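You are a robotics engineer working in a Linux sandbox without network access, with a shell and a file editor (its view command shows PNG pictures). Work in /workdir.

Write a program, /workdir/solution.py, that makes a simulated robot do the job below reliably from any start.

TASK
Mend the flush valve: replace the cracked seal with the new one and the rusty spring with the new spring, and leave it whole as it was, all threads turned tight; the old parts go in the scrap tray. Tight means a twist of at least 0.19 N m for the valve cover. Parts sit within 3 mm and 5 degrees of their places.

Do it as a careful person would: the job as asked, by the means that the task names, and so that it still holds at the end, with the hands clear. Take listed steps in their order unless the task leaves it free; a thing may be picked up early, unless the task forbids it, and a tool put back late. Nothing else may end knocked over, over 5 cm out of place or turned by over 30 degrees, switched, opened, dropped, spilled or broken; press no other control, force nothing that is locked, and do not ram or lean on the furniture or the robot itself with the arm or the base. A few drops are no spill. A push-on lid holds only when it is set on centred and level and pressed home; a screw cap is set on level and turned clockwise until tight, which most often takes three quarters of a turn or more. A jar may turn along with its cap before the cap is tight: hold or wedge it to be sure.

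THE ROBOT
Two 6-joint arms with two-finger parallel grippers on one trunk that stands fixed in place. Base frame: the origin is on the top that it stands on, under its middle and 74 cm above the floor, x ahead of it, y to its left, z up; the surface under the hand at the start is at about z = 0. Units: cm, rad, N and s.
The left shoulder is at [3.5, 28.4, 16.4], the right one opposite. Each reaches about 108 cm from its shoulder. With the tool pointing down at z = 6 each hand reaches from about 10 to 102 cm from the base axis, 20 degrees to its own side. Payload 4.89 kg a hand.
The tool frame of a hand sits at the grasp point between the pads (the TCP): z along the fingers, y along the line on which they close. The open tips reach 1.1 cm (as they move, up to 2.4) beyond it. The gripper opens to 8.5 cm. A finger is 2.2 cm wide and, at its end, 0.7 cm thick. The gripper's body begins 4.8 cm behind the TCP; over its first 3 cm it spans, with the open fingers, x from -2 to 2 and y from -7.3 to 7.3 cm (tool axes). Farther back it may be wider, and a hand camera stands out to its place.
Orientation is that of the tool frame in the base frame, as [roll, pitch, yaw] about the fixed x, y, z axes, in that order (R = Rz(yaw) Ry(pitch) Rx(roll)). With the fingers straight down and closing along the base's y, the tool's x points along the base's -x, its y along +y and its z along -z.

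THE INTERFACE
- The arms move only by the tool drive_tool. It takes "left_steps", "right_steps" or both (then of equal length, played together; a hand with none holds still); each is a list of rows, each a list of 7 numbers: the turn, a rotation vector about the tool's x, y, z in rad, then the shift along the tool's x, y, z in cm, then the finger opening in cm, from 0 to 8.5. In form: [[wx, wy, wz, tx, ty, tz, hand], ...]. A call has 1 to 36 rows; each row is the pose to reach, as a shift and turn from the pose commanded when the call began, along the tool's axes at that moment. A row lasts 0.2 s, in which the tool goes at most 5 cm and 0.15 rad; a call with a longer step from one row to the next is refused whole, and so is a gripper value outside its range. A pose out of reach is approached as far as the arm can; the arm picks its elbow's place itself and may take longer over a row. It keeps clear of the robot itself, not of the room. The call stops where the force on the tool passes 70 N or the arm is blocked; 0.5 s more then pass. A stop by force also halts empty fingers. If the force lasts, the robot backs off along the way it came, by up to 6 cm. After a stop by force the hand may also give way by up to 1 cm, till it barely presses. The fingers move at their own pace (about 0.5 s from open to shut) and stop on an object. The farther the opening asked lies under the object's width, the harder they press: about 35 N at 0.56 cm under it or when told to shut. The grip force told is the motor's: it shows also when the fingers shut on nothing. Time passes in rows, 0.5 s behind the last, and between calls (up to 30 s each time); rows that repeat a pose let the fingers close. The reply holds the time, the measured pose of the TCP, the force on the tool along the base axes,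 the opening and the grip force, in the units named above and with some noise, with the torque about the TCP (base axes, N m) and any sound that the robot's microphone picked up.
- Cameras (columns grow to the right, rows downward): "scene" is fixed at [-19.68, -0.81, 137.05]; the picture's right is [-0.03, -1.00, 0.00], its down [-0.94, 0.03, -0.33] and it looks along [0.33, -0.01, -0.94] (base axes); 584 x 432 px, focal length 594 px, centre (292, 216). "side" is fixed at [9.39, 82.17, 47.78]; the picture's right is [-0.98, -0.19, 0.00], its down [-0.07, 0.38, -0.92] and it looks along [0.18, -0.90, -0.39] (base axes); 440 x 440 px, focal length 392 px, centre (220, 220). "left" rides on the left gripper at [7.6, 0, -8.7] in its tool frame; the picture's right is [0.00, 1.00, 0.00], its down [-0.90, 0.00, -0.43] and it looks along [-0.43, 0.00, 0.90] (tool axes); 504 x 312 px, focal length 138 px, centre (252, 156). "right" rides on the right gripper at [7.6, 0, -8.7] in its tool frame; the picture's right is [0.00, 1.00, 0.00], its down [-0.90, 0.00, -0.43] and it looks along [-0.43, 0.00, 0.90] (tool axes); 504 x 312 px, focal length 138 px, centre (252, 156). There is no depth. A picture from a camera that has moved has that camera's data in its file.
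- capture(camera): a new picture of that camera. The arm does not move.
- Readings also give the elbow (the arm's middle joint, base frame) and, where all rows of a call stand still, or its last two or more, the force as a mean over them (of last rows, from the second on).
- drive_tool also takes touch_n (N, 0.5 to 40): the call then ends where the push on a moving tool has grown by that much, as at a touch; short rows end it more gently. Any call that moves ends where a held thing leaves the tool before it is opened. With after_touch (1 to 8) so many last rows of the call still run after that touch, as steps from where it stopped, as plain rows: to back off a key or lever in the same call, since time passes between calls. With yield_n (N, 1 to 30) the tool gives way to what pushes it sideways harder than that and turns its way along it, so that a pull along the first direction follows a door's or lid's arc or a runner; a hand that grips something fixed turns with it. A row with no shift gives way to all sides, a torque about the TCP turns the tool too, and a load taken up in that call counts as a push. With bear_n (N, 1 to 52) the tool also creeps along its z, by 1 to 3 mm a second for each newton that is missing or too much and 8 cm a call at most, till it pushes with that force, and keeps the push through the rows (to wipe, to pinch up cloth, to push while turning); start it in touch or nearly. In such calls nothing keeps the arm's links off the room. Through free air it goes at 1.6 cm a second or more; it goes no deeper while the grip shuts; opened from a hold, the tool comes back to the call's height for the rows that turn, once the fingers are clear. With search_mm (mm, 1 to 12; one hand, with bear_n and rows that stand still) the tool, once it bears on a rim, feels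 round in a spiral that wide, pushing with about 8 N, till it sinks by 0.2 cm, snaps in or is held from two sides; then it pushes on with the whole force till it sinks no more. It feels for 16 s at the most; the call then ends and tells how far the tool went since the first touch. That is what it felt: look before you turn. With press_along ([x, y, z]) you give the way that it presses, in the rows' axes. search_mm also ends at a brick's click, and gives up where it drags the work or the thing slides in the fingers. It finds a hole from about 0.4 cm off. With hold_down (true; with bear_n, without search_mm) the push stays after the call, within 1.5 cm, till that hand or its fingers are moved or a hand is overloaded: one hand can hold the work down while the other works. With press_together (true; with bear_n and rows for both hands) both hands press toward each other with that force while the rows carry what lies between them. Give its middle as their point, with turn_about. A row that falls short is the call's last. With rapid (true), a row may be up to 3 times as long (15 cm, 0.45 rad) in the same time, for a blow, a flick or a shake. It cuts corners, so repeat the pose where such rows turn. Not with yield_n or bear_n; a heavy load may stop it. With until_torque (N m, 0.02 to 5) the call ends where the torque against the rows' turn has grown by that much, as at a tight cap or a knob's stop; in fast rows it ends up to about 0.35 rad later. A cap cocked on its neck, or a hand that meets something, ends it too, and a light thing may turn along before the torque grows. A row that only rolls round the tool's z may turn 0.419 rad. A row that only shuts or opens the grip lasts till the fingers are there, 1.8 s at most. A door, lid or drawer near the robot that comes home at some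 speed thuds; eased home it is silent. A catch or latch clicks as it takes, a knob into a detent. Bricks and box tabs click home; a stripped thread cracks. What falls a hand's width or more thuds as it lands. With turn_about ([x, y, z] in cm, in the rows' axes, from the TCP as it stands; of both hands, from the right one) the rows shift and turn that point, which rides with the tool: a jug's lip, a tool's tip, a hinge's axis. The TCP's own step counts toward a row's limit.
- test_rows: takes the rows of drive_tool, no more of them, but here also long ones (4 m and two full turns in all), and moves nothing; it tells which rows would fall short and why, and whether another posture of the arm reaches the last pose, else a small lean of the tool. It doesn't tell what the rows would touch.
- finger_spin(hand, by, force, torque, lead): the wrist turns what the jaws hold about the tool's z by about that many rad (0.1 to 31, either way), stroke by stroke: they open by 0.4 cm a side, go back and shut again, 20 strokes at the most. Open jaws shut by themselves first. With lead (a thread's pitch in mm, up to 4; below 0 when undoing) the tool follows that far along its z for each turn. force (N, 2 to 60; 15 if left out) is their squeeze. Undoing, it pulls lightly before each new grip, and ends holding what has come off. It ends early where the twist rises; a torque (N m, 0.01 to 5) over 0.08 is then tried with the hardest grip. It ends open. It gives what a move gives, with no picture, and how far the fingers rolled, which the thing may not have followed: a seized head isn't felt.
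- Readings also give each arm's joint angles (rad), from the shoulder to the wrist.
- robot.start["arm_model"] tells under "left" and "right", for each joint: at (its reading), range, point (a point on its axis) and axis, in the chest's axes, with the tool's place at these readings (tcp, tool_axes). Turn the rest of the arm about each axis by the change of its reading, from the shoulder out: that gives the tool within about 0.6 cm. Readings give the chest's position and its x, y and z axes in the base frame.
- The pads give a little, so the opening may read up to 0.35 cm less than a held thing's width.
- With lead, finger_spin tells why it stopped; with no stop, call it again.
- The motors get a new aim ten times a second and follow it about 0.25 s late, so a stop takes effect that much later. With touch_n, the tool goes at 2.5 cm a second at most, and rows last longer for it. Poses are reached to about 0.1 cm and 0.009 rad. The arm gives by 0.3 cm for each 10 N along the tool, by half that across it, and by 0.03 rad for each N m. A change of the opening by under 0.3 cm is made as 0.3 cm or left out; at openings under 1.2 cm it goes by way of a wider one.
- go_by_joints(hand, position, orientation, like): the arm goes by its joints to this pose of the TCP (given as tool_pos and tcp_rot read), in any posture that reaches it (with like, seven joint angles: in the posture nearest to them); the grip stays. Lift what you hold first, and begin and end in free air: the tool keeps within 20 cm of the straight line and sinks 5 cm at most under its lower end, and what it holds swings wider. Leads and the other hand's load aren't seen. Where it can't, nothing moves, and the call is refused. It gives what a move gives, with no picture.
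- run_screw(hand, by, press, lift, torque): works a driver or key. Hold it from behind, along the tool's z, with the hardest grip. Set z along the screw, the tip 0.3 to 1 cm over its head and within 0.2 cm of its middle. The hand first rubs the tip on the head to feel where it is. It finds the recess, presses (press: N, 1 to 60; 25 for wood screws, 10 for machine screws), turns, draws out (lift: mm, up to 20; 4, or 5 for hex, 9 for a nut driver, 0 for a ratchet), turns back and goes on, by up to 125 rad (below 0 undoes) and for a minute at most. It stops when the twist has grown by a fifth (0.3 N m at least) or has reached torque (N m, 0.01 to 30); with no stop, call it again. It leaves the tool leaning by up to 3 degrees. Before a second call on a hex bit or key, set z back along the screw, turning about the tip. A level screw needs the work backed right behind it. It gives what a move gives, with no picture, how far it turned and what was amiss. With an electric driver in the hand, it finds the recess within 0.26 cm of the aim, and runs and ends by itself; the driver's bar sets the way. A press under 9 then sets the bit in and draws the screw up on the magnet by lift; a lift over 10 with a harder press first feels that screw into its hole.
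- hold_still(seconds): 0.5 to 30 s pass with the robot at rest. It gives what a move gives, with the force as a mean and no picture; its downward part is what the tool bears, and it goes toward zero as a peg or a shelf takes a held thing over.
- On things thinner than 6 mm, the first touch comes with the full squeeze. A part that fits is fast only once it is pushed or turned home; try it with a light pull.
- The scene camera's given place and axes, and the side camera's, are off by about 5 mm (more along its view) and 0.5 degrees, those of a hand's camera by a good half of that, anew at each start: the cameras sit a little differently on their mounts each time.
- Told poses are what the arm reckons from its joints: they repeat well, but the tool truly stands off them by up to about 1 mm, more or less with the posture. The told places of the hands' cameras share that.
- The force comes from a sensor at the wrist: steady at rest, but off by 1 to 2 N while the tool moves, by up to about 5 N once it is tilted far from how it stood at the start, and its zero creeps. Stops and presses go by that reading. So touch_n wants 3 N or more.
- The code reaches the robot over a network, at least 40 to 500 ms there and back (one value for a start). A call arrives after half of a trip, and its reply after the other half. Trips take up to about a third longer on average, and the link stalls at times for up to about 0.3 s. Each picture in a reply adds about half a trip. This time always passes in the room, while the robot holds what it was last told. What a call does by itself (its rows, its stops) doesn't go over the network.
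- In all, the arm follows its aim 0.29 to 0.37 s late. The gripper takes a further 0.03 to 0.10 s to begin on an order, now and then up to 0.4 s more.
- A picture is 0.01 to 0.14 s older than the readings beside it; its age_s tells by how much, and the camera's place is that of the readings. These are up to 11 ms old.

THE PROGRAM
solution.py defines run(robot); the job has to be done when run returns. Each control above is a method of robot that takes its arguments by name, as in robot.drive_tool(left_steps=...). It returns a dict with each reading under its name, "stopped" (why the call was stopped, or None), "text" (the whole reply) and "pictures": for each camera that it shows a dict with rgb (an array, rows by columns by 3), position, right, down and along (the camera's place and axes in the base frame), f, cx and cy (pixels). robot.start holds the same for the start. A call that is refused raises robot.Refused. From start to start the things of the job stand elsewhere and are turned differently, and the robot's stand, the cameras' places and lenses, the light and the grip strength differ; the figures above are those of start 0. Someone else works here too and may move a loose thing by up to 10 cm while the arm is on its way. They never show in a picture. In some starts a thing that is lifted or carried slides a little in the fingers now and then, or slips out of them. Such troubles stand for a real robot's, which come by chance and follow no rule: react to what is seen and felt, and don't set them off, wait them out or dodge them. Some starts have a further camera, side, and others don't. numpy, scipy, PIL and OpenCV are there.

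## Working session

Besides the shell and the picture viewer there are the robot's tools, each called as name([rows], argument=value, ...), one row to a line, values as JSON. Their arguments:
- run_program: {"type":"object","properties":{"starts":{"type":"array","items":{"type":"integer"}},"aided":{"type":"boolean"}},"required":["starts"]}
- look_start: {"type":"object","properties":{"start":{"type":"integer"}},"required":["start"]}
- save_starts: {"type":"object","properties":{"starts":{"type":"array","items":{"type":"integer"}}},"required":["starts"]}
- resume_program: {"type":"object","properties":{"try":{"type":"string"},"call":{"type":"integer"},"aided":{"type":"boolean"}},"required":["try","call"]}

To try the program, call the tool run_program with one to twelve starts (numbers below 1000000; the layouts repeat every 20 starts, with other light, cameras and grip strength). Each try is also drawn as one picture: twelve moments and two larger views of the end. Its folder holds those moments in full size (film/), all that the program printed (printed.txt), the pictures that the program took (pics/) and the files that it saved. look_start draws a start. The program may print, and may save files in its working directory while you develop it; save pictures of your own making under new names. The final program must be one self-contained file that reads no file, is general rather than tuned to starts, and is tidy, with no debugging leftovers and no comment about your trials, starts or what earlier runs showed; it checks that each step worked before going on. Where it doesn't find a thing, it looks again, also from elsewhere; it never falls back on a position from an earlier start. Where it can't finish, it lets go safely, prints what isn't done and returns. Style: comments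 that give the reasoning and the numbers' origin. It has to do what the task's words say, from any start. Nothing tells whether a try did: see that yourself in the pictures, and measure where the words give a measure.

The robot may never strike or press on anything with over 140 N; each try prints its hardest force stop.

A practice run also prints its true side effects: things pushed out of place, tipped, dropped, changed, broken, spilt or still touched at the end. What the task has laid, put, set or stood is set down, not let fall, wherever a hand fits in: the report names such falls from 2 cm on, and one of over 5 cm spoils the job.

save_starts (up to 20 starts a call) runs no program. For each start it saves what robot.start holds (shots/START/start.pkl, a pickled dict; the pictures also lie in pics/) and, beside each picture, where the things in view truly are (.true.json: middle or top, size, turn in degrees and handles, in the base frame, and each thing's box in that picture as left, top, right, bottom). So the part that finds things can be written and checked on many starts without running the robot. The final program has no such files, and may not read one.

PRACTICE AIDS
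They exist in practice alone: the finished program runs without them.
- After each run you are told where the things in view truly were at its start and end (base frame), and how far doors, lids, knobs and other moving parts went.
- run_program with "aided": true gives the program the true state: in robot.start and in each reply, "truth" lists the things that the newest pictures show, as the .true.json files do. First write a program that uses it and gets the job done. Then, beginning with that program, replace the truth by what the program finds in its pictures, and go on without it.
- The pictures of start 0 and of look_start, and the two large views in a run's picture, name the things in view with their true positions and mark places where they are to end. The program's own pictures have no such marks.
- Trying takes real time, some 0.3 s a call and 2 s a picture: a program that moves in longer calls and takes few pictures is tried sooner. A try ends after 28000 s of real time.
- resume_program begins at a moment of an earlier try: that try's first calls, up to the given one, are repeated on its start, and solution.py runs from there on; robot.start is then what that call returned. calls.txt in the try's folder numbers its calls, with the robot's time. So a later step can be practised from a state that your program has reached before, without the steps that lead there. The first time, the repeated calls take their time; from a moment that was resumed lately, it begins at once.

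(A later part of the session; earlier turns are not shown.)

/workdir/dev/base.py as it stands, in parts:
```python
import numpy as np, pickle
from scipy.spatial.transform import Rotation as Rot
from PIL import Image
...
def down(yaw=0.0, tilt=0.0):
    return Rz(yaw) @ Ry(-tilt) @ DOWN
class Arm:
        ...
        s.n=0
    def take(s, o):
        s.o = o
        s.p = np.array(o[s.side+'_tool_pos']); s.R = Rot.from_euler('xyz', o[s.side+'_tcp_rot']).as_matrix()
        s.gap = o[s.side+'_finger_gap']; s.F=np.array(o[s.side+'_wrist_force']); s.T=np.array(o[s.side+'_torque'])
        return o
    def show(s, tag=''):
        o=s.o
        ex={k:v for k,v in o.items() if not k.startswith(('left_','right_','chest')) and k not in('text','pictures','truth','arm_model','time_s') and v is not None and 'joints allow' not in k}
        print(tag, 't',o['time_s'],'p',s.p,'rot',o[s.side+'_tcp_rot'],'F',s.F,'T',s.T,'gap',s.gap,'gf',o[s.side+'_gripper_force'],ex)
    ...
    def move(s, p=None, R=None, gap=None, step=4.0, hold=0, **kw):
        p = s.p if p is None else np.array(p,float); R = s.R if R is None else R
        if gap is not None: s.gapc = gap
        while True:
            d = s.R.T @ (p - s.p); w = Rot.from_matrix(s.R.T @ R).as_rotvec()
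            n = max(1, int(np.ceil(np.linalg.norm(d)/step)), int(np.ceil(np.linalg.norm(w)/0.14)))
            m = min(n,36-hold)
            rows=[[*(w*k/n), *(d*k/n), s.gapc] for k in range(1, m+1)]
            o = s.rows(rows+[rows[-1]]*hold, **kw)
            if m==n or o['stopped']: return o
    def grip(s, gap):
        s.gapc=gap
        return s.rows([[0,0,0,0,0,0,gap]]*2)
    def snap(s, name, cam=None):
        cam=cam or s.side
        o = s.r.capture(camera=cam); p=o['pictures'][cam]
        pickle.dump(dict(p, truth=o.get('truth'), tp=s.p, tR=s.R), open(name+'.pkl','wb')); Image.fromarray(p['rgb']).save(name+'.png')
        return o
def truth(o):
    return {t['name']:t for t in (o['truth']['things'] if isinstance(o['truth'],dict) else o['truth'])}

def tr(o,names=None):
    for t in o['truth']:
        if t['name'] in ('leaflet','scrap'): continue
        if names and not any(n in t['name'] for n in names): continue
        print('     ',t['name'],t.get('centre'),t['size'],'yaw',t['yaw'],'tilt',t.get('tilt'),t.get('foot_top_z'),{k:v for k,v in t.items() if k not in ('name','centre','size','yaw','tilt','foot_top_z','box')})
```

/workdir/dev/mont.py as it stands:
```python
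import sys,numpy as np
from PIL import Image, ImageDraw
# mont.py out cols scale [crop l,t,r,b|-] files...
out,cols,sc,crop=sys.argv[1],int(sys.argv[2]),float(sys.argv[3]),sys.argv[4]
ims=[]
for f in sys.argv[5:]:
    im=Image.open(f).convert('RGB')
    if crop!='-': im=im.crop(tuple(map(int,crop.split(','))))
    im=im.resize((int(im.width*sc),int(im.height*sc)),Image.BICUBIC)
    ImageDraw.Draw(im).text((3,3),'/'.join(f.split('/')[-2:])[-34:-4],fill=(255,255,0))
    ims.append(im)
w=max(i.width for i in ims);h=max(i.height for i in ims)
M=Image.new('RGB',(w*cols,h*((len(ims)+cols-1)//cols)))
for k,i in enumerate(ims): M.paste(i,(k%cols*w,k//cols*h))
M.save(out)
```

View /workdir/pics/m.png

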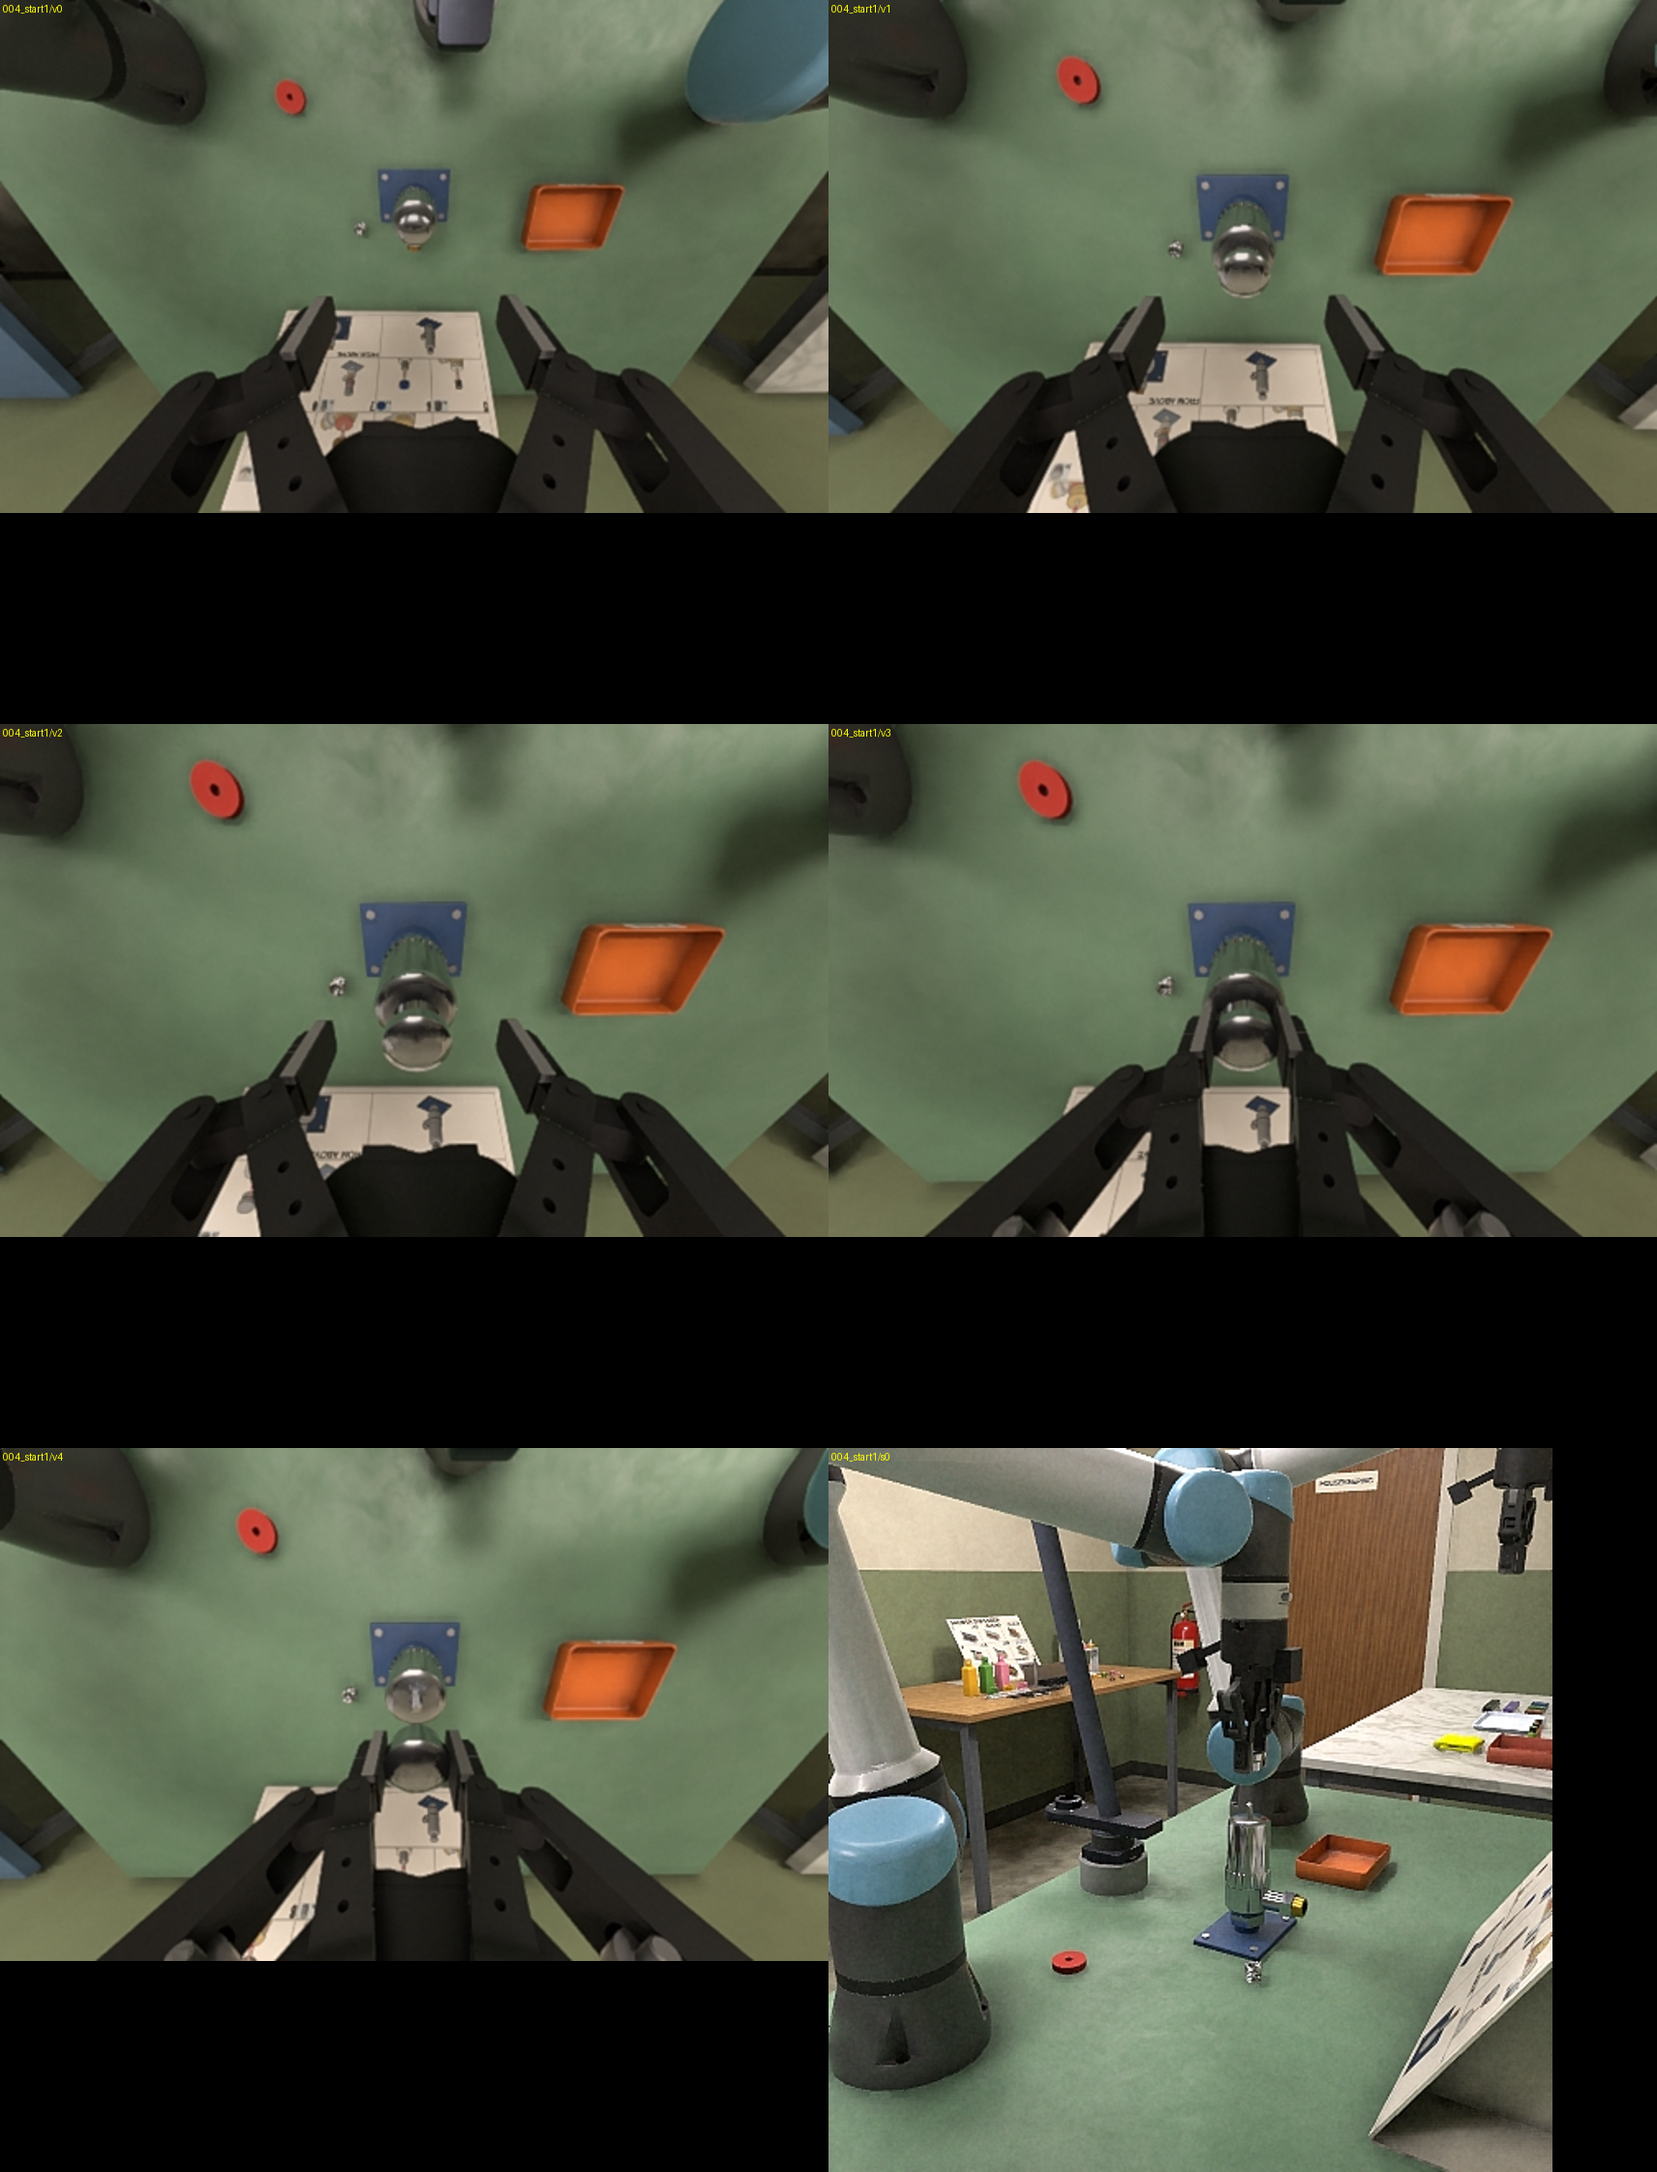

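```bash
cd /workdir; cat > dev/e3.py <<'EOF'
def run(robot):
    T=truth(robot.start)
    a=Arm(robot,'right')
    v=np.array(T['valve cover']['centre'])*[1,1,0]
    a.move([40,-5,24]); a.move([40,-5,3.5],down())
    a.move([40,-5,1],step=0.2,touch_n=3); a.show('touch'); tr(a.o,['button'])
    a.grip(5.5); tr(a.o,['button'])
    a.move([40,-5,24]); a.move(v+[0,0,24],gap=8.5); a.move(v+[0,0,13.6],down()); a.snap('c0')
    for k in range(3):
        a.take(robot.finger_spin(hand='right',by=-8,force=30,torque=1.5,lead=-2)); a.show('spin'); tr(a.o,['cover'])
        print(a.o['text'][-400:])
        if a.o['right_gripper_force']>3: break
    a.snap('c1')
EOF
cat dev/base.py dev/e3.py > solution.py
```

```text
(no output)
```

resume_program(try="004_start1", call=19, aided=true)

```text
start 1: the program ran to its end; ended at 155 s after 12 calls; force stops 0; side effects: none; picture: runs/005_start1/film.png
truly, at the start (base frame, cm): new seal middle [10.0, -22.8, 0.5], turned 114.0 degrees; new spring middle [29.9, -14.7, 1.0], turned 59.0 degrees; valve cover middle [24.3, -5.0, 11.5], turned -90.0 degrees; push button middle [24.3, -5.0, 17.6], turned -90.0 degrees; scrap top [27.8, 22.0, 0.4], turned -90.0 degrees; leaflet middle [58.8, -12.0, 13.3], turned -91.0 degrees
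truly, at the end (base frame, cm): new seal middle [10.0, -22.8, 0.5], turned 114.0 degrees; new spring middle [29.9, -14.7, 1.0], turned 59.0 degrees; valve cover middle [24.3, -5.0, 12.1], turned -155.0 degrees; push button middle [40.1, -5.1, 1.2], turned -97.0 degrees; scrap top [27.8, 22.0, 0.4], turned -90.0 degrees; scrap tray middle [27.8, 22.0, 1.5], turned -90.0 degrees; leaflet middle [58.8, -12.0, 13.3], turned -91.0 degrees
42] F [0.7 0.4 1.4] T [-0.05  0.08  0.01] gap 3.32 gf 21.5 {'stopped': "stopped in row 8 (right hand): the force on the tool changed by as much as was asked; the commanded pose now lies on the row's line, as far along as the tool got", 'stopped in row 8 (right hand)': "the force on the tool changed by as much as was asked; the commanded pose now lies on the row's line, as far along as the tool got"}
      push button [40.1, -5.0, 1.3] [3.4, 3.4, 2.3] yaw -96.0 tilt 0 [0.2, 2.5] {}
      push button [40.1, -5.1, 1.2] [3.4, 3.4, 2.3] yaw -97.0 tilt 0 [0.0, 2.3] {}
spin t 71.8 p [24.29 -4.97 13.91] rot [3.14, -0.001, -1.426] F [-0.7  0.4  0.2] T [-0.06 -0.08  0.  ] gap 7.08 gf 0.0 {'fingers rolled': -7.994, 'strokes': 4}
      valve cover [24.3, -5.0, 11.7] [5.6, 5.5, 8.3] yaw 9.0 tilt 0 [7.6, 15.9] {}
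426]
right_wrist_force: [-0.7, 0.4, 0.2]
right_mean force: [-0.4, 0.46, -0.08]
right_torque: [-0.06, -0.08, 0.0]
right_finger_gap: 7.08
right_gripper_force: 0.0
right_joint angles: [0.782, -0.101, 0.0, 2.224, 2.121, 1.571, -0.935]
right_elbow: [2.51, -44.51, 58.69]
chest position: [-0.01, 0.02, 16.39]
chest axes: [[1.0, 0.0, 0.0], [0.0, 1.0, 0.0], [0.0, 0.0, 1.0]]
fingers rolled: -7.994
strokes: 4
spin t 106.6 p [24.26 -5.01 14.19] rot [-3.136, -0.003, 0.295] F [0.  0.1 0.1] T [-0.01  0.01 -0.02] gap 7.08 gf 0.2 {'fingers rolled': -7.994, 'strokes': 4}
      valve cover [24.3, -5.0, 12.0] [5.6, 5.5, 8.3] yaw 107.0 tilt 0 [7.8, 16.1] {}
, 0.295]
right_wrist_force: [0.0, 0.1, 0.1]
right_mean force: [-0.09, 0.03, 0.03]
right_torque: [-0.01, 0.01, -0.02]
right_finger_gap: 7.08
right_gripper_force: 0.2
right_joint angles: [0.78, -0.11, 0.0, 2.225, 2.121, 1.567, -2.658]
right_elbow: [2.21, -44.8, 58.6]
chest position: [-0.01, 0.02, 16.39]
chest axes: [[1.0, 0.0, 0.0], [0.0, 1.0, 0.0], [0.0, 0.0, 1.0]]
fingers rolled: -7.994
strokes: 4
spin t 155.0 p [24.19 -4.95 14.49] rot [-3.14, 0.005, -1.129] F [ 0.6 -0.3 -0.1] T [0.03 0.1  0.  ] gap 7.08 gf 0.0 {'fingers rolled': -7.994, 'strokes': 4}
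      valve cover [24.3, -5.0, 12.1] [5.6, 5.5, 8.3] yaw -155.0 tilt 0 [7.9, 16.2] {}
 -1.129]
right_wrist_force: [0.6, -0.3, -0.1]
right_mean force: [0.52, -0.17, -0.09]
right_torque: [0.03, 0.1, 0.0]
right_finger_gap: 7.08
right_gripper_force: 0.0
right_joint angles: [0.78, -0.113, 0.0, 2.218, 2.108, 1.566, -1.232]
right_elbow: [2.1, -44.88, 58.6]
chest position: [-0.01, 0.02, 16.39]
chest axes: [[1.0, 0.0, 0.0], [0.0, 1.0, 0.0], [0.0, 0.0, 1.0]]
fingers rolled: -7.994
strokes: 4
```

```bash
cd /workdir; tail -3 runs/005_start1/calls.txt; cat > dev/e4.py <<'EOF'
def run(robot):
    T=truth(robot.start)
    a=Arm(robot,'right')
    v=np.array([24.3,-5,0])
    a.move(v+[0,0,14.3],down(),gap=7)
    a.grip(0); a.show('grip'); tr(a.o,['cover'])
    a.move(v+[0,0,16],step=0.2,touch_n=8); a.show('pull'); tr(a.o,['cover'])
    if a.o['stopped']: return
    a.move(v+[0,0,27],step=1,touch_n=8); a.show('pull'); tr(a.snap('c2'))
    a.move([38,8,27]); a.move([38,8,8]); a.move([38,8,5],step=0.2,touch_n=3); a.show('touch'); tr(a.o,['cover'])
    a.grip(8.5); a.move([38,8,27]); a.move(v+[0,0,27]); tr(a.snap('c3'))
    a.move(v+[0,0,20]); a.snap('c4'); a.move(v+[0,0,15]); a.snap('c5'); tr(a.snap('s1','side'))
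EOF
cat dev/base.py dev/e4.py > solution.py
```

```text
29 106.6 s finger_spin
30 155.0 s finger_spin
31 155.2 s capture
```

resume_program(try="005_start1", call=31, aided=true)

```text
start 1: the program ran to its end; ended at 150 s after 17 calls; force stops 0; side effects: none; picture: runs/006_start1/film.png
truly, at the start (base frame, cm): new seal middle [10.0, -22.8, 0.5], turned 114.0 degrees; new spring middle [29.9, -14.7, 1.0], turned 59.0 degrees; valve cover middle [24.3, -5.0, 11.5], turned -90.0 degrees; push button middle [24.3, -5.0, 17.6], turned -90.0 degrees; scrap top [27.8, 22.0, 0.4], turned -90.0 degrees; leaflet middle [58.8, -12.0, 13.3], turned -91.0 degrees
truly, at the end (base frame, cm): new seal middle [10.0, -22.8, 0.5], turned 114.0 degrees; piston middle [24.3, -5.0, 10.2], turned -90.0 degrees; strainer middle [24.3, -5.0, 11.5], turned -90.0 degrees; new spring middle [29.9, -14.7, 1.0], turned 59.0 degrees; spring retainer middle [24.3, -5.0, 14.5], turned -90.0 degrees; valve cover middle [38.1, 8.0, 4.2], turned -73.0 degrees; push button middle [40.1, -5.1, 1.2], turned -90.0 degrees; cracked seal middle [24.3, -5.0, 9.0], turned -90.0 degrees; rusty spring middle [24.3, -5.0, 13.0], turned -90.0 degrees; scrap top [27.8, 22.0, 0.4], turned -90.0 degrees; scrap tray middle [27.8, 22.0, 1.5], turned -90.0 degrees; leaflet middle [58.8, -12.0, 13.3], turned -91.0 degrees
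2.0] yaw 59.0 tilt 0 [0.0, 2.0] {}
      valve cover [24.4, -4.9, 24.3] [5.6, 5.5, 8.3] yaw -73.0 tilt 1 [20.1, 28.5] {}
      push button [40.1, -5.1, 1.2] [3.4, 3.4, 2.3] yaw -90.0 tilt 0 [0.0, 2.3] {}
      cracked seal [24.3, -5.0, 9.0] [4.0, 3.8, 1.0] yaw -90.0 tilt 0 [8.5, 9.5] {}
      scrap tray [27.8, 22.0, 1.5] [14.0, 11.0, 3.0] yaw -90.0 tilt 0 [0.0, 3.0] {}
touch t 140.6 p [37.98  8.02  6.82] rot [3.136, 0.002, 0.697] F [ 0.   0.  -2.3] T [0.   0.02 0.  ] gap 5.61 gf 21.4 {'stopped': "stopped in row 9 (right hand): the force on the tool changed by as much as was asked; the commanded pose now lies on the row's line, as far along as the tool got", 'stopped in row 9 (right hand)': "the force on the tool changed by as much as was asked; the commanded pose now lies on the row's line, as far along as the tool got"}
      valve cover [38.1, 8.1, 4.2] [5.6, 5.5, 8.3] yaw -73.0 tilt 1 [0.0, 8.4] {}
      new seal [10.0, -22.8, 0.5] [4.0, 3.8, 1.0] yaw 114.0 tilt 0 [0.0, 1.0] {}
      piston [24.3, -5.0, 10.2] [3.7, 3.5, 1.4] yaw -90.0 tilt 0 [9.5, 10.9] {}
      strainer [24.3, -5.0, 11.5] [3.2, 3.0, 1.1] yaw -90.0 tilt 0 [10.9, 12.0] {}
      new spring [29.9, -14.7, 1.0] [1.9, 1.8, 2.0] yaw 59.0 tilt 0 [0.0, 2.0] {}
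      spring retainer [24.3, -5.0, 14.5] [2.6, 2.5, 1.0] yaw -90.0 tilt 0 [14.0, 15.0] {}
      valve cover [38.1, 8.0, 4.2] [5.6, 5.5, 8.3] yaw -73.0 tilt 0 [0.0, 8.3] {}
      push button [40.1, -5.1, 1.2] [3.4, 3.4, 2.3] yaw -90.0 tilt 0 [0.0, 2.3] {}
      cracked seal [24.3, -5.0, 9.0] [4.0, 3.8, 1.0] yaw -90.0 tilt 0 [8.5, 9.5] {}
      scrap tray [27.8, 22.0, 1.5] [14.0, 11.0, 3.0] yaw -90.0 tilt 0 [0.0, 3.0] {}
      new seal [10.0, -22.8, 0.5] [4.0, 3.8, 1.0] yaw 114.0 tilt 0 [0.0, 1.0] {}
      piston [24.3, -5.0, 10.2] [3.7, 3.5, 1.4] yaw -90.0 tilt 0 [9.5, 10.9] {}
      strainer [24.3, -5.0, 11.5] [3.2, 3.0, 1.1] yaw -90.0 tilt 0 [10.9, 12.0] {}
      new spring [29.9, -14.7, 1.0] [1.9, 1.8, 2.0] yaw 59.0 tilt 0 [0.0, 2.0] {}
      spring retainer [24.3, -5.0, 14.5] [2.6, 2.5, 1.0] yaw -90.0 tilt 0 [14.0, 15.0] {}
      valve cover [38.1, 8.0, 4.2] [5.6, 5.5, 8.3] yaw -73.0 tilt 0 [0.0, 8.3] {}
      push button [40.1, -5.1, 1.2] [3.4, 3.4, 2.3] yaw -90.0 tilt 0 [0.0, 2.3] {}
      cracked seal [24.3, -5.0, 9.0] [4.0, 3.8, 1.0] yaw -90.0 tilt 0 [8.5, 9.5] {}
      rusty spring [24.3, -5.0, 13.0] [1.9, 1.8, 2.0] yaw -90.0 tilt 0 [12.0, 14.0] {}
      scrap tray [27.8, 22.0, 1.5] [14.0, 11.0, 3.0] yaw -90.0 tilt 0 [0.0, 3.0] {}
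```

```bash
cd /workdir; R=runs/006_start1; cut -c1-330 $R/printed.txt; python3 dev/mont.py pics/m.png 3 3 170,70,334,260 $R/c[2-5].png $R/s1.png
```

```text
grip t 127.1 p [24.15 -4.95 14.69] rot [3.133, 0.0, 0.705] F [ 0.7 -3.5  0.1] T [-0.16 -0.01 -0.01] gap 5.61 gf 22.2 {}
      valve cover [24.3, -4.9, 12.1] [5.6, 5.5, 8.3] yaw -73.0 tilt 1 [7.9, 16.3] {}
pull t 129.2 p [24.2  -4.97 16.05] rot [3.14, -0.003, 0.705] F [-0.2 -0.5 -2.6] T [0.07 0.01 0.  ] gap 5.61 gf 21.5 {}
      valve cover [24.3, -4.9, 13.4] [5.6, 5.5, 8.3] yaw -73.0 tilt 1 [9.2, 17.6] {}
pull t 134.3 p [24.33 -4.93 26.9 ] rot [3.14, -0.003, 0.705] F [ 0.3 -0.3 -2.4] T [ 0.04  0.07 -0.02] gap 5.61 gf 21.8 {}
      new seal [10.0, -22.8, 0.5] [4.0, 3.8, 1.0] yaw 114.0 tilt 0 [0.0, 1.0] {}
      piston [24.3, -5.0, 10.2] [3.7, 3.5, 1.4] yaw -90.0 tilt 0 [9.5, 10.9] {}
      strainer [24.3, -5.0, 11.5] [3.2, 3.0, 1.1] yaw -90.0 tilt 0 [10.9, 12.0] {}
      new spring [29.9, -14.7, 1.0] [1.9, 1.8, 2.0] yaw 59.0 tilt 0 [0.0, 2.0] {}
      valve cover [24.4, -4.9, 24.3] [5.6, 5.5, 8.3] yaw -73.0 tilt 1 [20.1, 28.5] {}
      push button [40.1, -5.1, 1.2] [3.4, 3.4, 2.3] yaw -90.0 tilt 0 [0.0, 2.3] {}
      cracked seal [24.3, -5.0, 9.0] [4.0, 3.8, 1.0] yaw -90.0 tilt 0 [8.5, 9.5] {}
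      scrap tray [27.8, 22.0, 1.5] [14.0, 11.0, 3.0] yaw -90.0 tilt 0 [0.0, 3.0] {}
touch t 140.6 p [37.98  8.02  6.82] rot [3.136, 0.002, 0.697] F [ 0.   0.  -2.3] T [0.   0.02 0.  ] gap 5.61 gf 21.4 {'stopped': "stopped in row 9 (right hand): the force on the tool changed by as much as was asked; the commanded pose now lies on the row's line, as far along as the tool got", 'stopped in row 9 (right hand)': "th
      valve cover [38.1, 8.1, 4.2] [5.6, 5.5, 8.3] yaw -73.0 tilt 1 [0.0, 8.4] {}
      new seal [10.0, -22.8, 0.5] [4.0, 3.8, 1.0] yaw 114.0 tilt 0 [0.0, 1.0] {}
      piston [24.3, -5.0, 10.2] [3.7, 3.5, 1.4] yaw -90.0 tilt 0 [9.5, 10.9] {}
      strainer [24.3, -5.0, 11.5] [3.2, 3.0, 1.1] yaw -90.0 tilt 0 [10.9, 12.0] {}
      new spring [29.9, -14.7, 1.0] [1.9, 1.8, 2.0] yaw 59.0 tilt 0 [0.0, 2.0] {}
      spring retainer [24.3, -5.0, 14.5] [2.6, 2.5, 1.0] yaw -90.0 tilt 0 [14.0, 15.0] {}
      valve cover [38.1, 8.0, 4.2] [5.6, 5.5, 8.3] yaw -73.0 tilt 0 [0.0, 8.3] {}
      push button [40.1, -5.1, 1.2] [3.4, 3.4, 2.3] yaw -90.0 tilt 0 [0.0, 2.3] {}
      cracked seal [24.3, -5.0, 9.0] [4.0, 3.8, 1.0] yaw -90.0 tilt 0 [8.5, 9.5] {}
      scrap tray [27.8, 22.0, 1.5] [14.0, 11.0, 3.0] yaw -90.0 tilt 0 [0.0, 3.0] {}
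      new seal [10.0, -22.8, 0.5] [4.0, 3.8, 1.0] yaw 114.0 tilt 0 [0.0, 1.0] {}
      piston [24.3, -5.0, 10.2] [3.7, 3.5, 1.4] yaw -90.0 tilt 0 [9.5, 10.9] {}
      strainer [24.3, -5.0, 11.5] [3.2, 3.0, 1.1] yaw -90.0 tilt 0 [10.9, 12.0] {}
      new spring [29.9, -14.7, 1.0] [1.9, 1.8, 2.0] yaw 59.0 tilt 0 [0.0, 2.0] {}
      spring retainer [24.3, -5.0, 14.5] [2.6, 2.5, 1.0] yaw -90.0 tilt 0 [14.0, 15.0] {}
      valve cover [38.1, 8.0, 4.2] [5.6, 5.5, 8.3] yaw -73.0 tilt 0 [0.0, 8.3] {}
      push button [40.1, -5.1, 1.2] [3.4, 3.4, 2.3] yaw -90.0 tilt 0 [0.0, 2.3] {}
      cracked seal [24.3, -5.0, 9.0] [4.0, 3.8, 1.0] yaw -90.0 tilt 0 [8.5, 9.5] {}
      rusty spring [24.3, -5.0, 13.0] [1.9, 1.8, 2.0] yaw -90.0 tilt 0 [12.0, 14.0] {}
      scrap tray [27.8, 22.0, 1.5] [14.0, 11.0, 3.0] yaw -90.0 tilt 0 [0.0, 3.0] {}
```

View /workdir/pics/m.png

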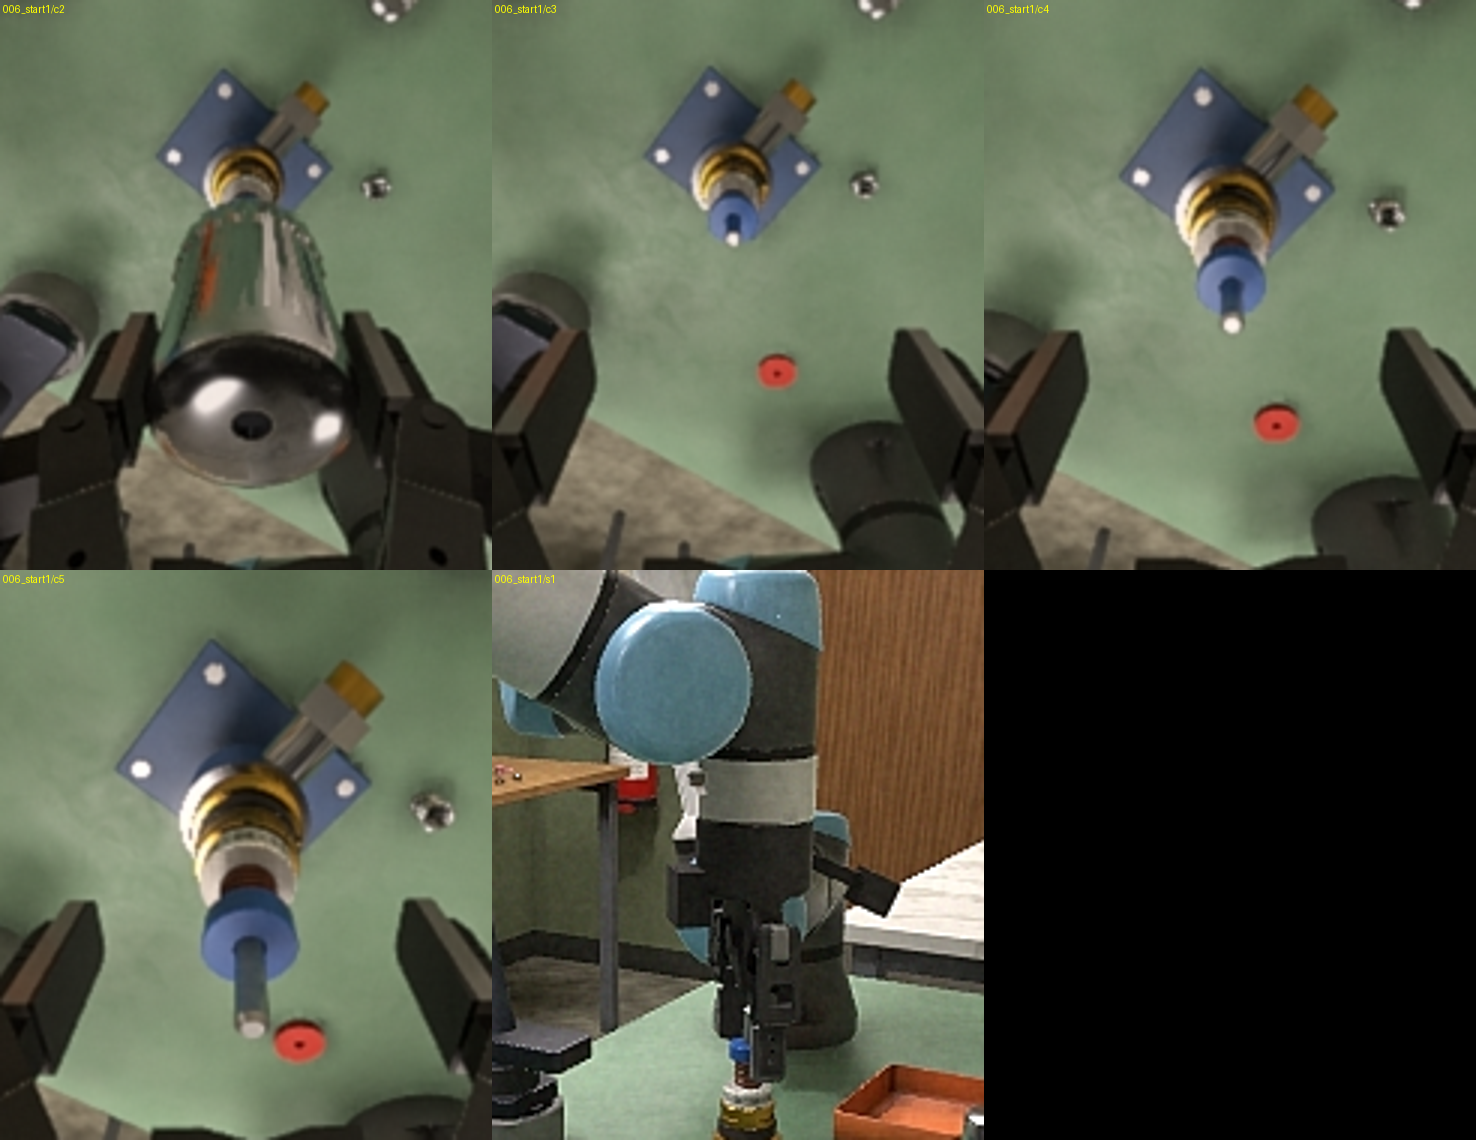

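```bash
cd /workdir; tail -2 runs/006_start1/calls.txt; python3 - <<'EOF'
s=open('dev/base.py').read()
s=s.replace("and 'joints allow' not in k}","and 'joints allow' not in k and not k.startswith('stopped in')}\n        if 'stopped' in ex: ex['stopped']=ex['stopped'][:90]")
open('dev/base.py','w').write(s)
EOF
cat > dev/e5.py <<'EOF'
def ext(g): return 2.4-5.715+np.sqrt(5.715**2-(g/2-0.55)**2)
def run(robot):
    a=Arm(robot,'right'); a.take(robot.hold_still(seconds=0.5)); a.show('begin'); tr(a.o,['cover','button'])
    v=np.array([24.3,-5,0]); Z=np.array([0,0,1.])
    a.move(v+[0,0,27]); 
    q=a.o['right_joint angles']; print(q)
    yaw=q[6]-q[0]
    a.move(None,down(yaw/2)); a.move(None,down(0)); print(a.o['right_joint angles'])
    t=np.radians(38); R=down(0,-t)
    P=np.array([33,-27,0.])
    a.move(P+Z*27)
    for RR,low in ((down(),0),(R,-1.1)):
        for g in (8.5,5.5,3.8,1.8):
            p0=P-RR@[low,0,ext(g)]
            a.move(p0+Z*1.5,RR,gap=g,hold=1); a.move(p0+Z*0.5,RR); f0=a.F[2]
            a.move(p0-Z*0.7,RR,step=0.06,touch_n=3); print('gap',g,'tilt',low,'z err',a.p[2]-p0[2],'F',a.F[2]-f0)
        a.move(P+Z*6)
    def tcp(xy,zlow,g): return np.array([xy[0]+0.15,xy[1],zlow])-R@[-1.1,0,ext(g)]
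    parts=[('retainer',14,2.5,(36,-22)),('rusty',12.3,1.8,(36,-31)),('strainer',10.9,3.0,(29,-24)),('piston',9.5,3.5,(29,-33)),('cracked',8.5,3.8,(22,-24))]
    a.move(P+Z*24); a.move(tcp(v,19,5),R,gap=6); a.snap('top0')
    for n,z,d,xy in parts:
        a.move(tcp(v,19,d),R,gap=d+1.5); a.move(tcp(v,z+0.2,d),R,touch_n=4); a.show(n+' at'); a.snap(n+'0')
        a.grip(0); a.show('grip'); tr(a.o,[n])
        a.move(a.p+Z*0.6,step=0.1); a.show('pull'); tr(a.o,[n])
        a.move(tcp(v,18.3,d),R,touch_n=10); a.show('off'); tr(a.o,[n]); a.snap(n+'1')
        a.move(tcp(xy,18.3,d),R); a.move(tcp(xy,1.2,d),R); a.move(tcp(xy,-0.3,d),R,step=0.1,touch_n=3); a.show('set')
        a.grip(d+1.5); tr(a.o,[n]); a.move(tcp(xy,4,d),R); a.snap(n+'2'); a.move(tcp(xy,19,d),R)
    a.move(tcp(v,19,5),R,gap=6); a.snap('top1'); a.move(tcp(v,10,5),R,gap=6); a.snap('top2');  a.move(tcp(v,22,5),R)
    a.move(v+Z*24,down(),gap=8.5); a.move(v+Z*14.5,down()); a.snap('top3'); a.snap('s2','side'); a.move(v+Z*24)
EOF
cat dev/base.py dev/e5.py > solution.py
```

```text
47 149.7 s capture
48 149.9 s capture
```

resume_program(try="006_start1", call=47, aided=true)

```text
start 1: the program did not end by itself; ended at 29925 s after 17382 calls; force stops 0; side effects: none; picture: runs/007_start1/film.png
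truly, at the start (base frame, cm): new seal middle [10.0, -22.8, 0.5], turned 114.0 degrees; new spring middle [29.9, -14.7, 1.0], turned 59.0 degrees; valve cover middle [24.3, -5.0, 11.5], turned -90.0 degrees; push button middle [24.3, -5.0, 17.6], turned -90.0 degrees; scrap top [27.8, 22.0, 0.4], turned -90.0 degrees; leaflet middle [58.8, -12.0, 13.3], turned -91.0 degrees
truly, at the end (base frame, cm): new seal middle [10.0, -22.8, 0.5], turned 114.0 degrees; piston middle [24.3, -5.0, 10.2], turned -90.0 degrees; strainer middle [24.3, -5.0, 11.5], turned -90.0 degrees; new spring middle [29.9, -14.7, 1.0], turned 59.0 degrees; spring retainer middle [24.3, -5.0, 14.5], turned -90.0 degrees; valve cover middle [38.1, 8.0, 4.2], turned -73.0 degrees; push button middle [40.1, -5.1, 1.2], turned -90.0 degrees; cracked seal middle [24.3, -5.0, 9.0], turned -90.0 degrees; rusty spring middle [24.3, -5.0, 13.0], turned -90.0 degrees; scrap top [27.8, 22.0, 0.4], turned -90.0 degrees; scrap tray middle [27.8, 22.0, 1.5], turned -90.0 degrees
begin t 150.9 p [24.32 -5.01 15.08] rot [3.136, 0.0, 0.706] F [0.5 0.4 0.2] T [-0.04  0.08  0.01] gap 8.53 gf 0.1 {}
      valve cover [38.1, 8.0, 4.2] [5.6, 5.5, 8.3] yaw -73.0 tilt 0 [0.0, 8.3] {}
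      push button [40.1, -5.1, 1.2] [3.4, 3.4, 2.3] yaw -90.0 tilt 0 [0.0, 2.3] {}
[0.784, -0.227, 0.0, 1.969, 1.744, 1.576, -3.063]
[0.785, -0.225, 0.0, 1.967, 1.74, 1.576, -3.06]
```

```bash
cd /workdir; R=runs/007_start1; cut -c1-200 $R/printed.txt | head -42; python3 dev/mont.py pics/m.png 5 3 197,135,307,235 $R/{retainer,rusty,strainer,piston,cracked}0.png $R/{retainer,rusty,strainer,piston,cracked}1.png $R/{retainer,rusty,strainer,piston,cracked}2.png $R/top?.png
```

```text
begin t 150.9 p [24.32 -5.01 15.08] rot [3.136, 0.0, 0.706] F [0.5 0.4 0.2] T [-0.04  0.08  0.01] gap 8.53 gf 0.1 {}
      valve cover [38.1, 8.0, 4.2] [5.6, 5.5, 8.3] yaw -73.0 tilt 0 [0.0, 8.3] {}
      push button [40.1, -5.1, 1.2] [3.4, 3.4, 2.3] yaw -90.0 tilt 0 [0.0, 2.3] {}
[0.784, -0.227, 0.0, 1.969, 1.744, 1.576, -3.063]
[0.785, -0.225, 0.0, 1.967, 1.74, 1.576, -3.06]Traceback (most recent call last):
  File "/workdir/dev/mont.py", line 7, in <module>
    im=Image.open(f).convert('RGB')
       ~~~~~~~~~~^^^
    fp = builtins.open(filename, "rb")
FileNotFoundError: [Errno 2] No such file or directory: 'runs/007_start1/retainer0.png'
```

View /workdir/pics/m.png

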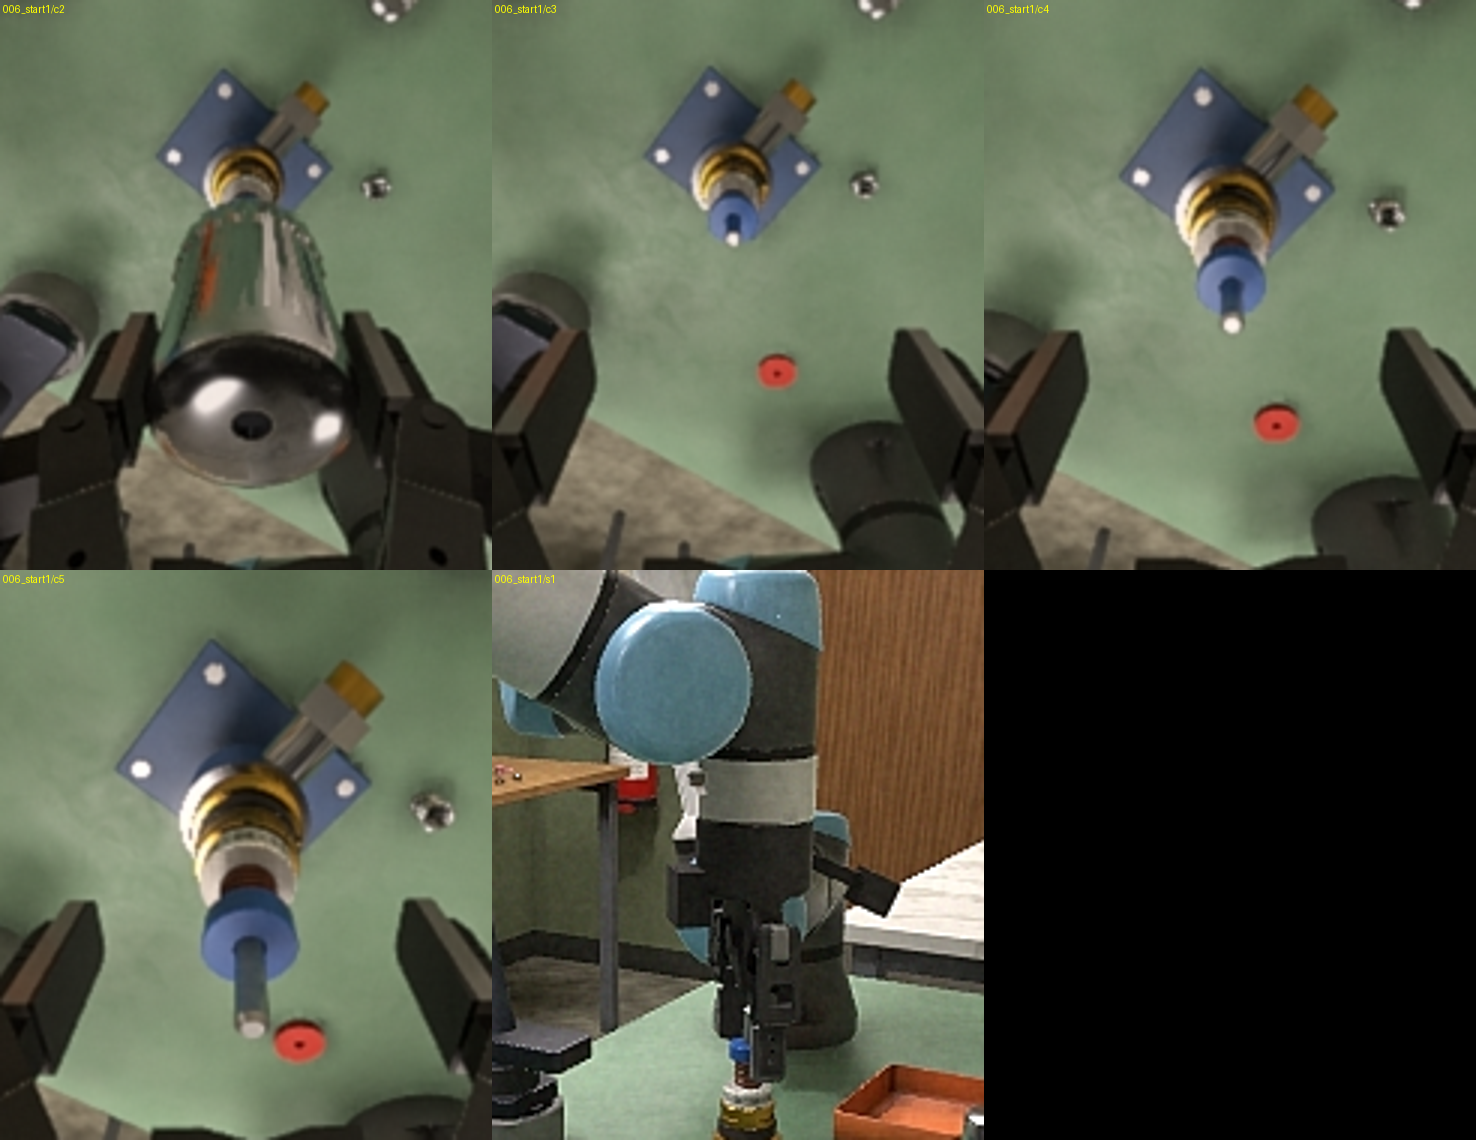

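```bash
cd /workdir; python3 - <<'EOF'
s=open('dev/base.py').read()
s=s.replace("        while True:\n","        for _ in range(3):\n")
s=s.replace("            if m==n or o['stopped']: return o\n","            if any('out of reach' in k for k in o): s.show('REACH'); raise RuntimeError('out of reach')\n            if m==n or o['stopped']: return o\n")
s=s.replace("    def take(s, o):\n","    def take(s, o):\n        if time.time()-T0>LIMIT: raise RuntimeError('watchdog')\n")
s=s.replace("import numpy as np, pickle\n","import numpy as np, pickle, time, signal\nT0=time.time(); LIMIT=600; signal.alarm(LIMIT+120)\n")
open('dev/base.py','w').write(s)
s=open('dev/e5.py').read()
s=s.replace("yaw=q[6]-q[0]","yaw=q[0]-q[6]")
open('dev/e5.py','w').write(s)
EOF
cat dev/base.py dev/e5.py > solution.py; grep -n "while\|LIMIT" solution.py
```

```text
2:T0=time.time(); LIMIT=600; signal.alarm(LIMIT+120)
17:        if time.time()-T0>LIMIT: raise RuntimeError('watchdog')
```

resume_program(try="006_start1", call=47, aided=true)

```text
start 1: the program ran to its end; ended at 367 s after 114 calls; force stops 0; side effects: none; picture: runs/008_start1/film.png
truly, at the start (base frame, cm): new seal middle [10.0, -22.8, 0.5], turned 114.0 degrees; new spring middle [29.9, -14.7, 1.0], turned 59.0 degrees; valve cover middle [24.3, -5.0, 11.5], turned -90.0 degrees; push button middle [24.3, -5.0, 17.6], turned -90.0 degrees; scrap top [27.8, 22.0, 0.4], turned -90.0 degrees; leaflet middle [58.8, -12.0, 13.3], turned -91.0 degrees
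truly, at the end (base frame, cm): new seal middle [10.0, -22.8, 0.5], turned 114.0 degrees; piston middle [29.0, -33.0, 0.7], turned -90.0 degrees; strainer middle [29.0, -24.0, 0.6], turned -90.0 degrees; new spring middle [29.9, -14.7, 1.0], turned 59.0 degrees; spring retainer middle [36.0, -22.0, 0.5], turned -90.0 degrees; valve cover middle [37.9, 8.0, 4.2], turned -155.0 degrees; push button middle [40.1, -5.1, 1.2], turned -97.0 degrees; cracked seal middle [22.0, -24.0, 0.5], turned -90.0 degrees; rusty spring middle [36.1, -31.0, 1.0], turned -90.0 degrees; scrap top [27.8, 22.0, 0.4], turned -90.0 degrees; scrap tray middle [27.8, 22.0, 1.5], turned -90.0 degrees; leaflet middle [58.8, -12.0, 13.3], turned -91.0 degrees
 gf 22.4 {}
      strainer [24.3, -5.0, 18.6] [3.2, 3.0, 1.1] yaw -91.0 tilt 0 [18.1, 19.2] {}
set t 301.9 p [ 29.71 -23.94   2.7 ] rot [3.14, -0.66, -3.142] F [-0.2 -0.3 -1. ] T [0.02 0.06 0.02] gap 3.19 gf 21.3 {'stopped': 'stopped in row 13 (right hand): the force on the tool changed by as much as was asked; the'}
      strainer [29.0, -24.0, 0.6] [3.2, 3.0, 1.1] yaw -90.0 tilt 0 [0.0, 1.1] {}
piston at t 312.0 p [25.01 -4.99 12.19] rot [-3.142, -0.668, 3.14] F [-0.8  0.2 -1. ] T [-0.04 -0.03  0.05] gap 5.0 gf 0.0 {}
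grip t 313.6 p [25.01 -4.99 12.21] rot [3.137, -0.665, -3.14] F [-0.8 -0.6 -1.2] T [ 0.03  0.   -0.01] gap 3.67 gf 22.0 {}
      piston [24.3, -5.0, 10.2] [3.7, 3.5, 1.4] yaw -90.0 tilt 0 [9.5, 10.9] {}
pull t 315.5 p [25.02 -5.   12.75] rot [3.137, -0.665, -3.142] F [-0.8  0.4 -2.7] T [-0.04  0.01  0.06] gap 3.67 gf 22.0 {}
      piston [24.3, -5.0, 10.8] [3.7, 3.5, 1.4] yaw -90.0 tilt 0 [10.1, 11.5] {}
off t 319.4 p [24.96 -5.05 20.85] rot [3.137, -0.665, -3.142] F [-0.9 -0.1 -3. ] T [0.   0.06 0.02] gap 3.67 gf 22.5 {}
      piston [24.2, -5.0, 18.8] [3.7, 3.5, 1.4] yaw -90.0 tilt 0 [18.1, 19.5] {}
set t 326.9 p [ 29.73 -32.99   2.74] rot [-3.14, -0.663, -3.14] F [-0.5  0.5 -0.8] T [-0.03  0.04  0.07] gap 3.67 gf 22.1 {'stopped': 'stopped in row 12 (right hand): the force on the tool changed by as much as was asked; the'}
      piston [29.0, -33.0, 0.7] [3.7, 3.5, 1.4] yaw -90.0 tilt 0 [0.0, 1.4] {}
cracked at t 338.1 p [25.01 -4.92 11.12] rot [-3.142, -0.665, 3.142] F [-0.3  0.  -1.4] T [0.   0.07 0.02] gap 5.31 gf 0.1 {}
grip t 339.7 p [25.02 -4.94 11.15] rot [3.14, -0.663, 3.136] F [-0.6  0.4 -1.3] T [-0.03  0.01  0.07] gap 3.89 gf 21.0 {}
      cracked seal [24.3, -5.0, 9.0] [4.0, 3.8, 1.0] yaw -90.0 tilt 0 [8.5, 9.5] {}
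pull t 341.6 p [25.02 -4.95 11.73] rot [3.14, -0.663, 3.136] F [-0.9  0.5 -1.6] T [-0.06  0.01  0.07] gap 3.89 gf 22.0 {}
      cracked seal [24.3, -5.0, 9.6] [4.0, 3.8, 1.0] yaw -90.0 tilt 0 [9.1, 10.1] {}
off t 345.9 p [24.97 -5.01 20.74] rot [3.14, -0.662, -3.138] F [-0.6  0.1 -2.1] T [-0.01  0.08  0.03] gap 3.89 gf 22.0 {}
      cracked seal [24.2, -5.0, 18.6] [4.0, 3.8, 1.0] yaw -90.0 tilt 0 [18.1, 19.1] {}
set t 352.9 p [ 22.7  -24.04   2.66] rot [3.136, -0.663, 3.139] F [-0.5 -0.3 -0.8] T [0.02 0.04 0.03] gap 3.89 gf 21.5 {'stopped': 'stopped in row 13 (right hand): the force on the tool changed by as much as was asked; the'}
      cracked seal [22.0, -24.0, 0.5] [4.0, 3.8, 1.0] yaw -90.0 tilt 0 [0.0, 1.0] {}
```

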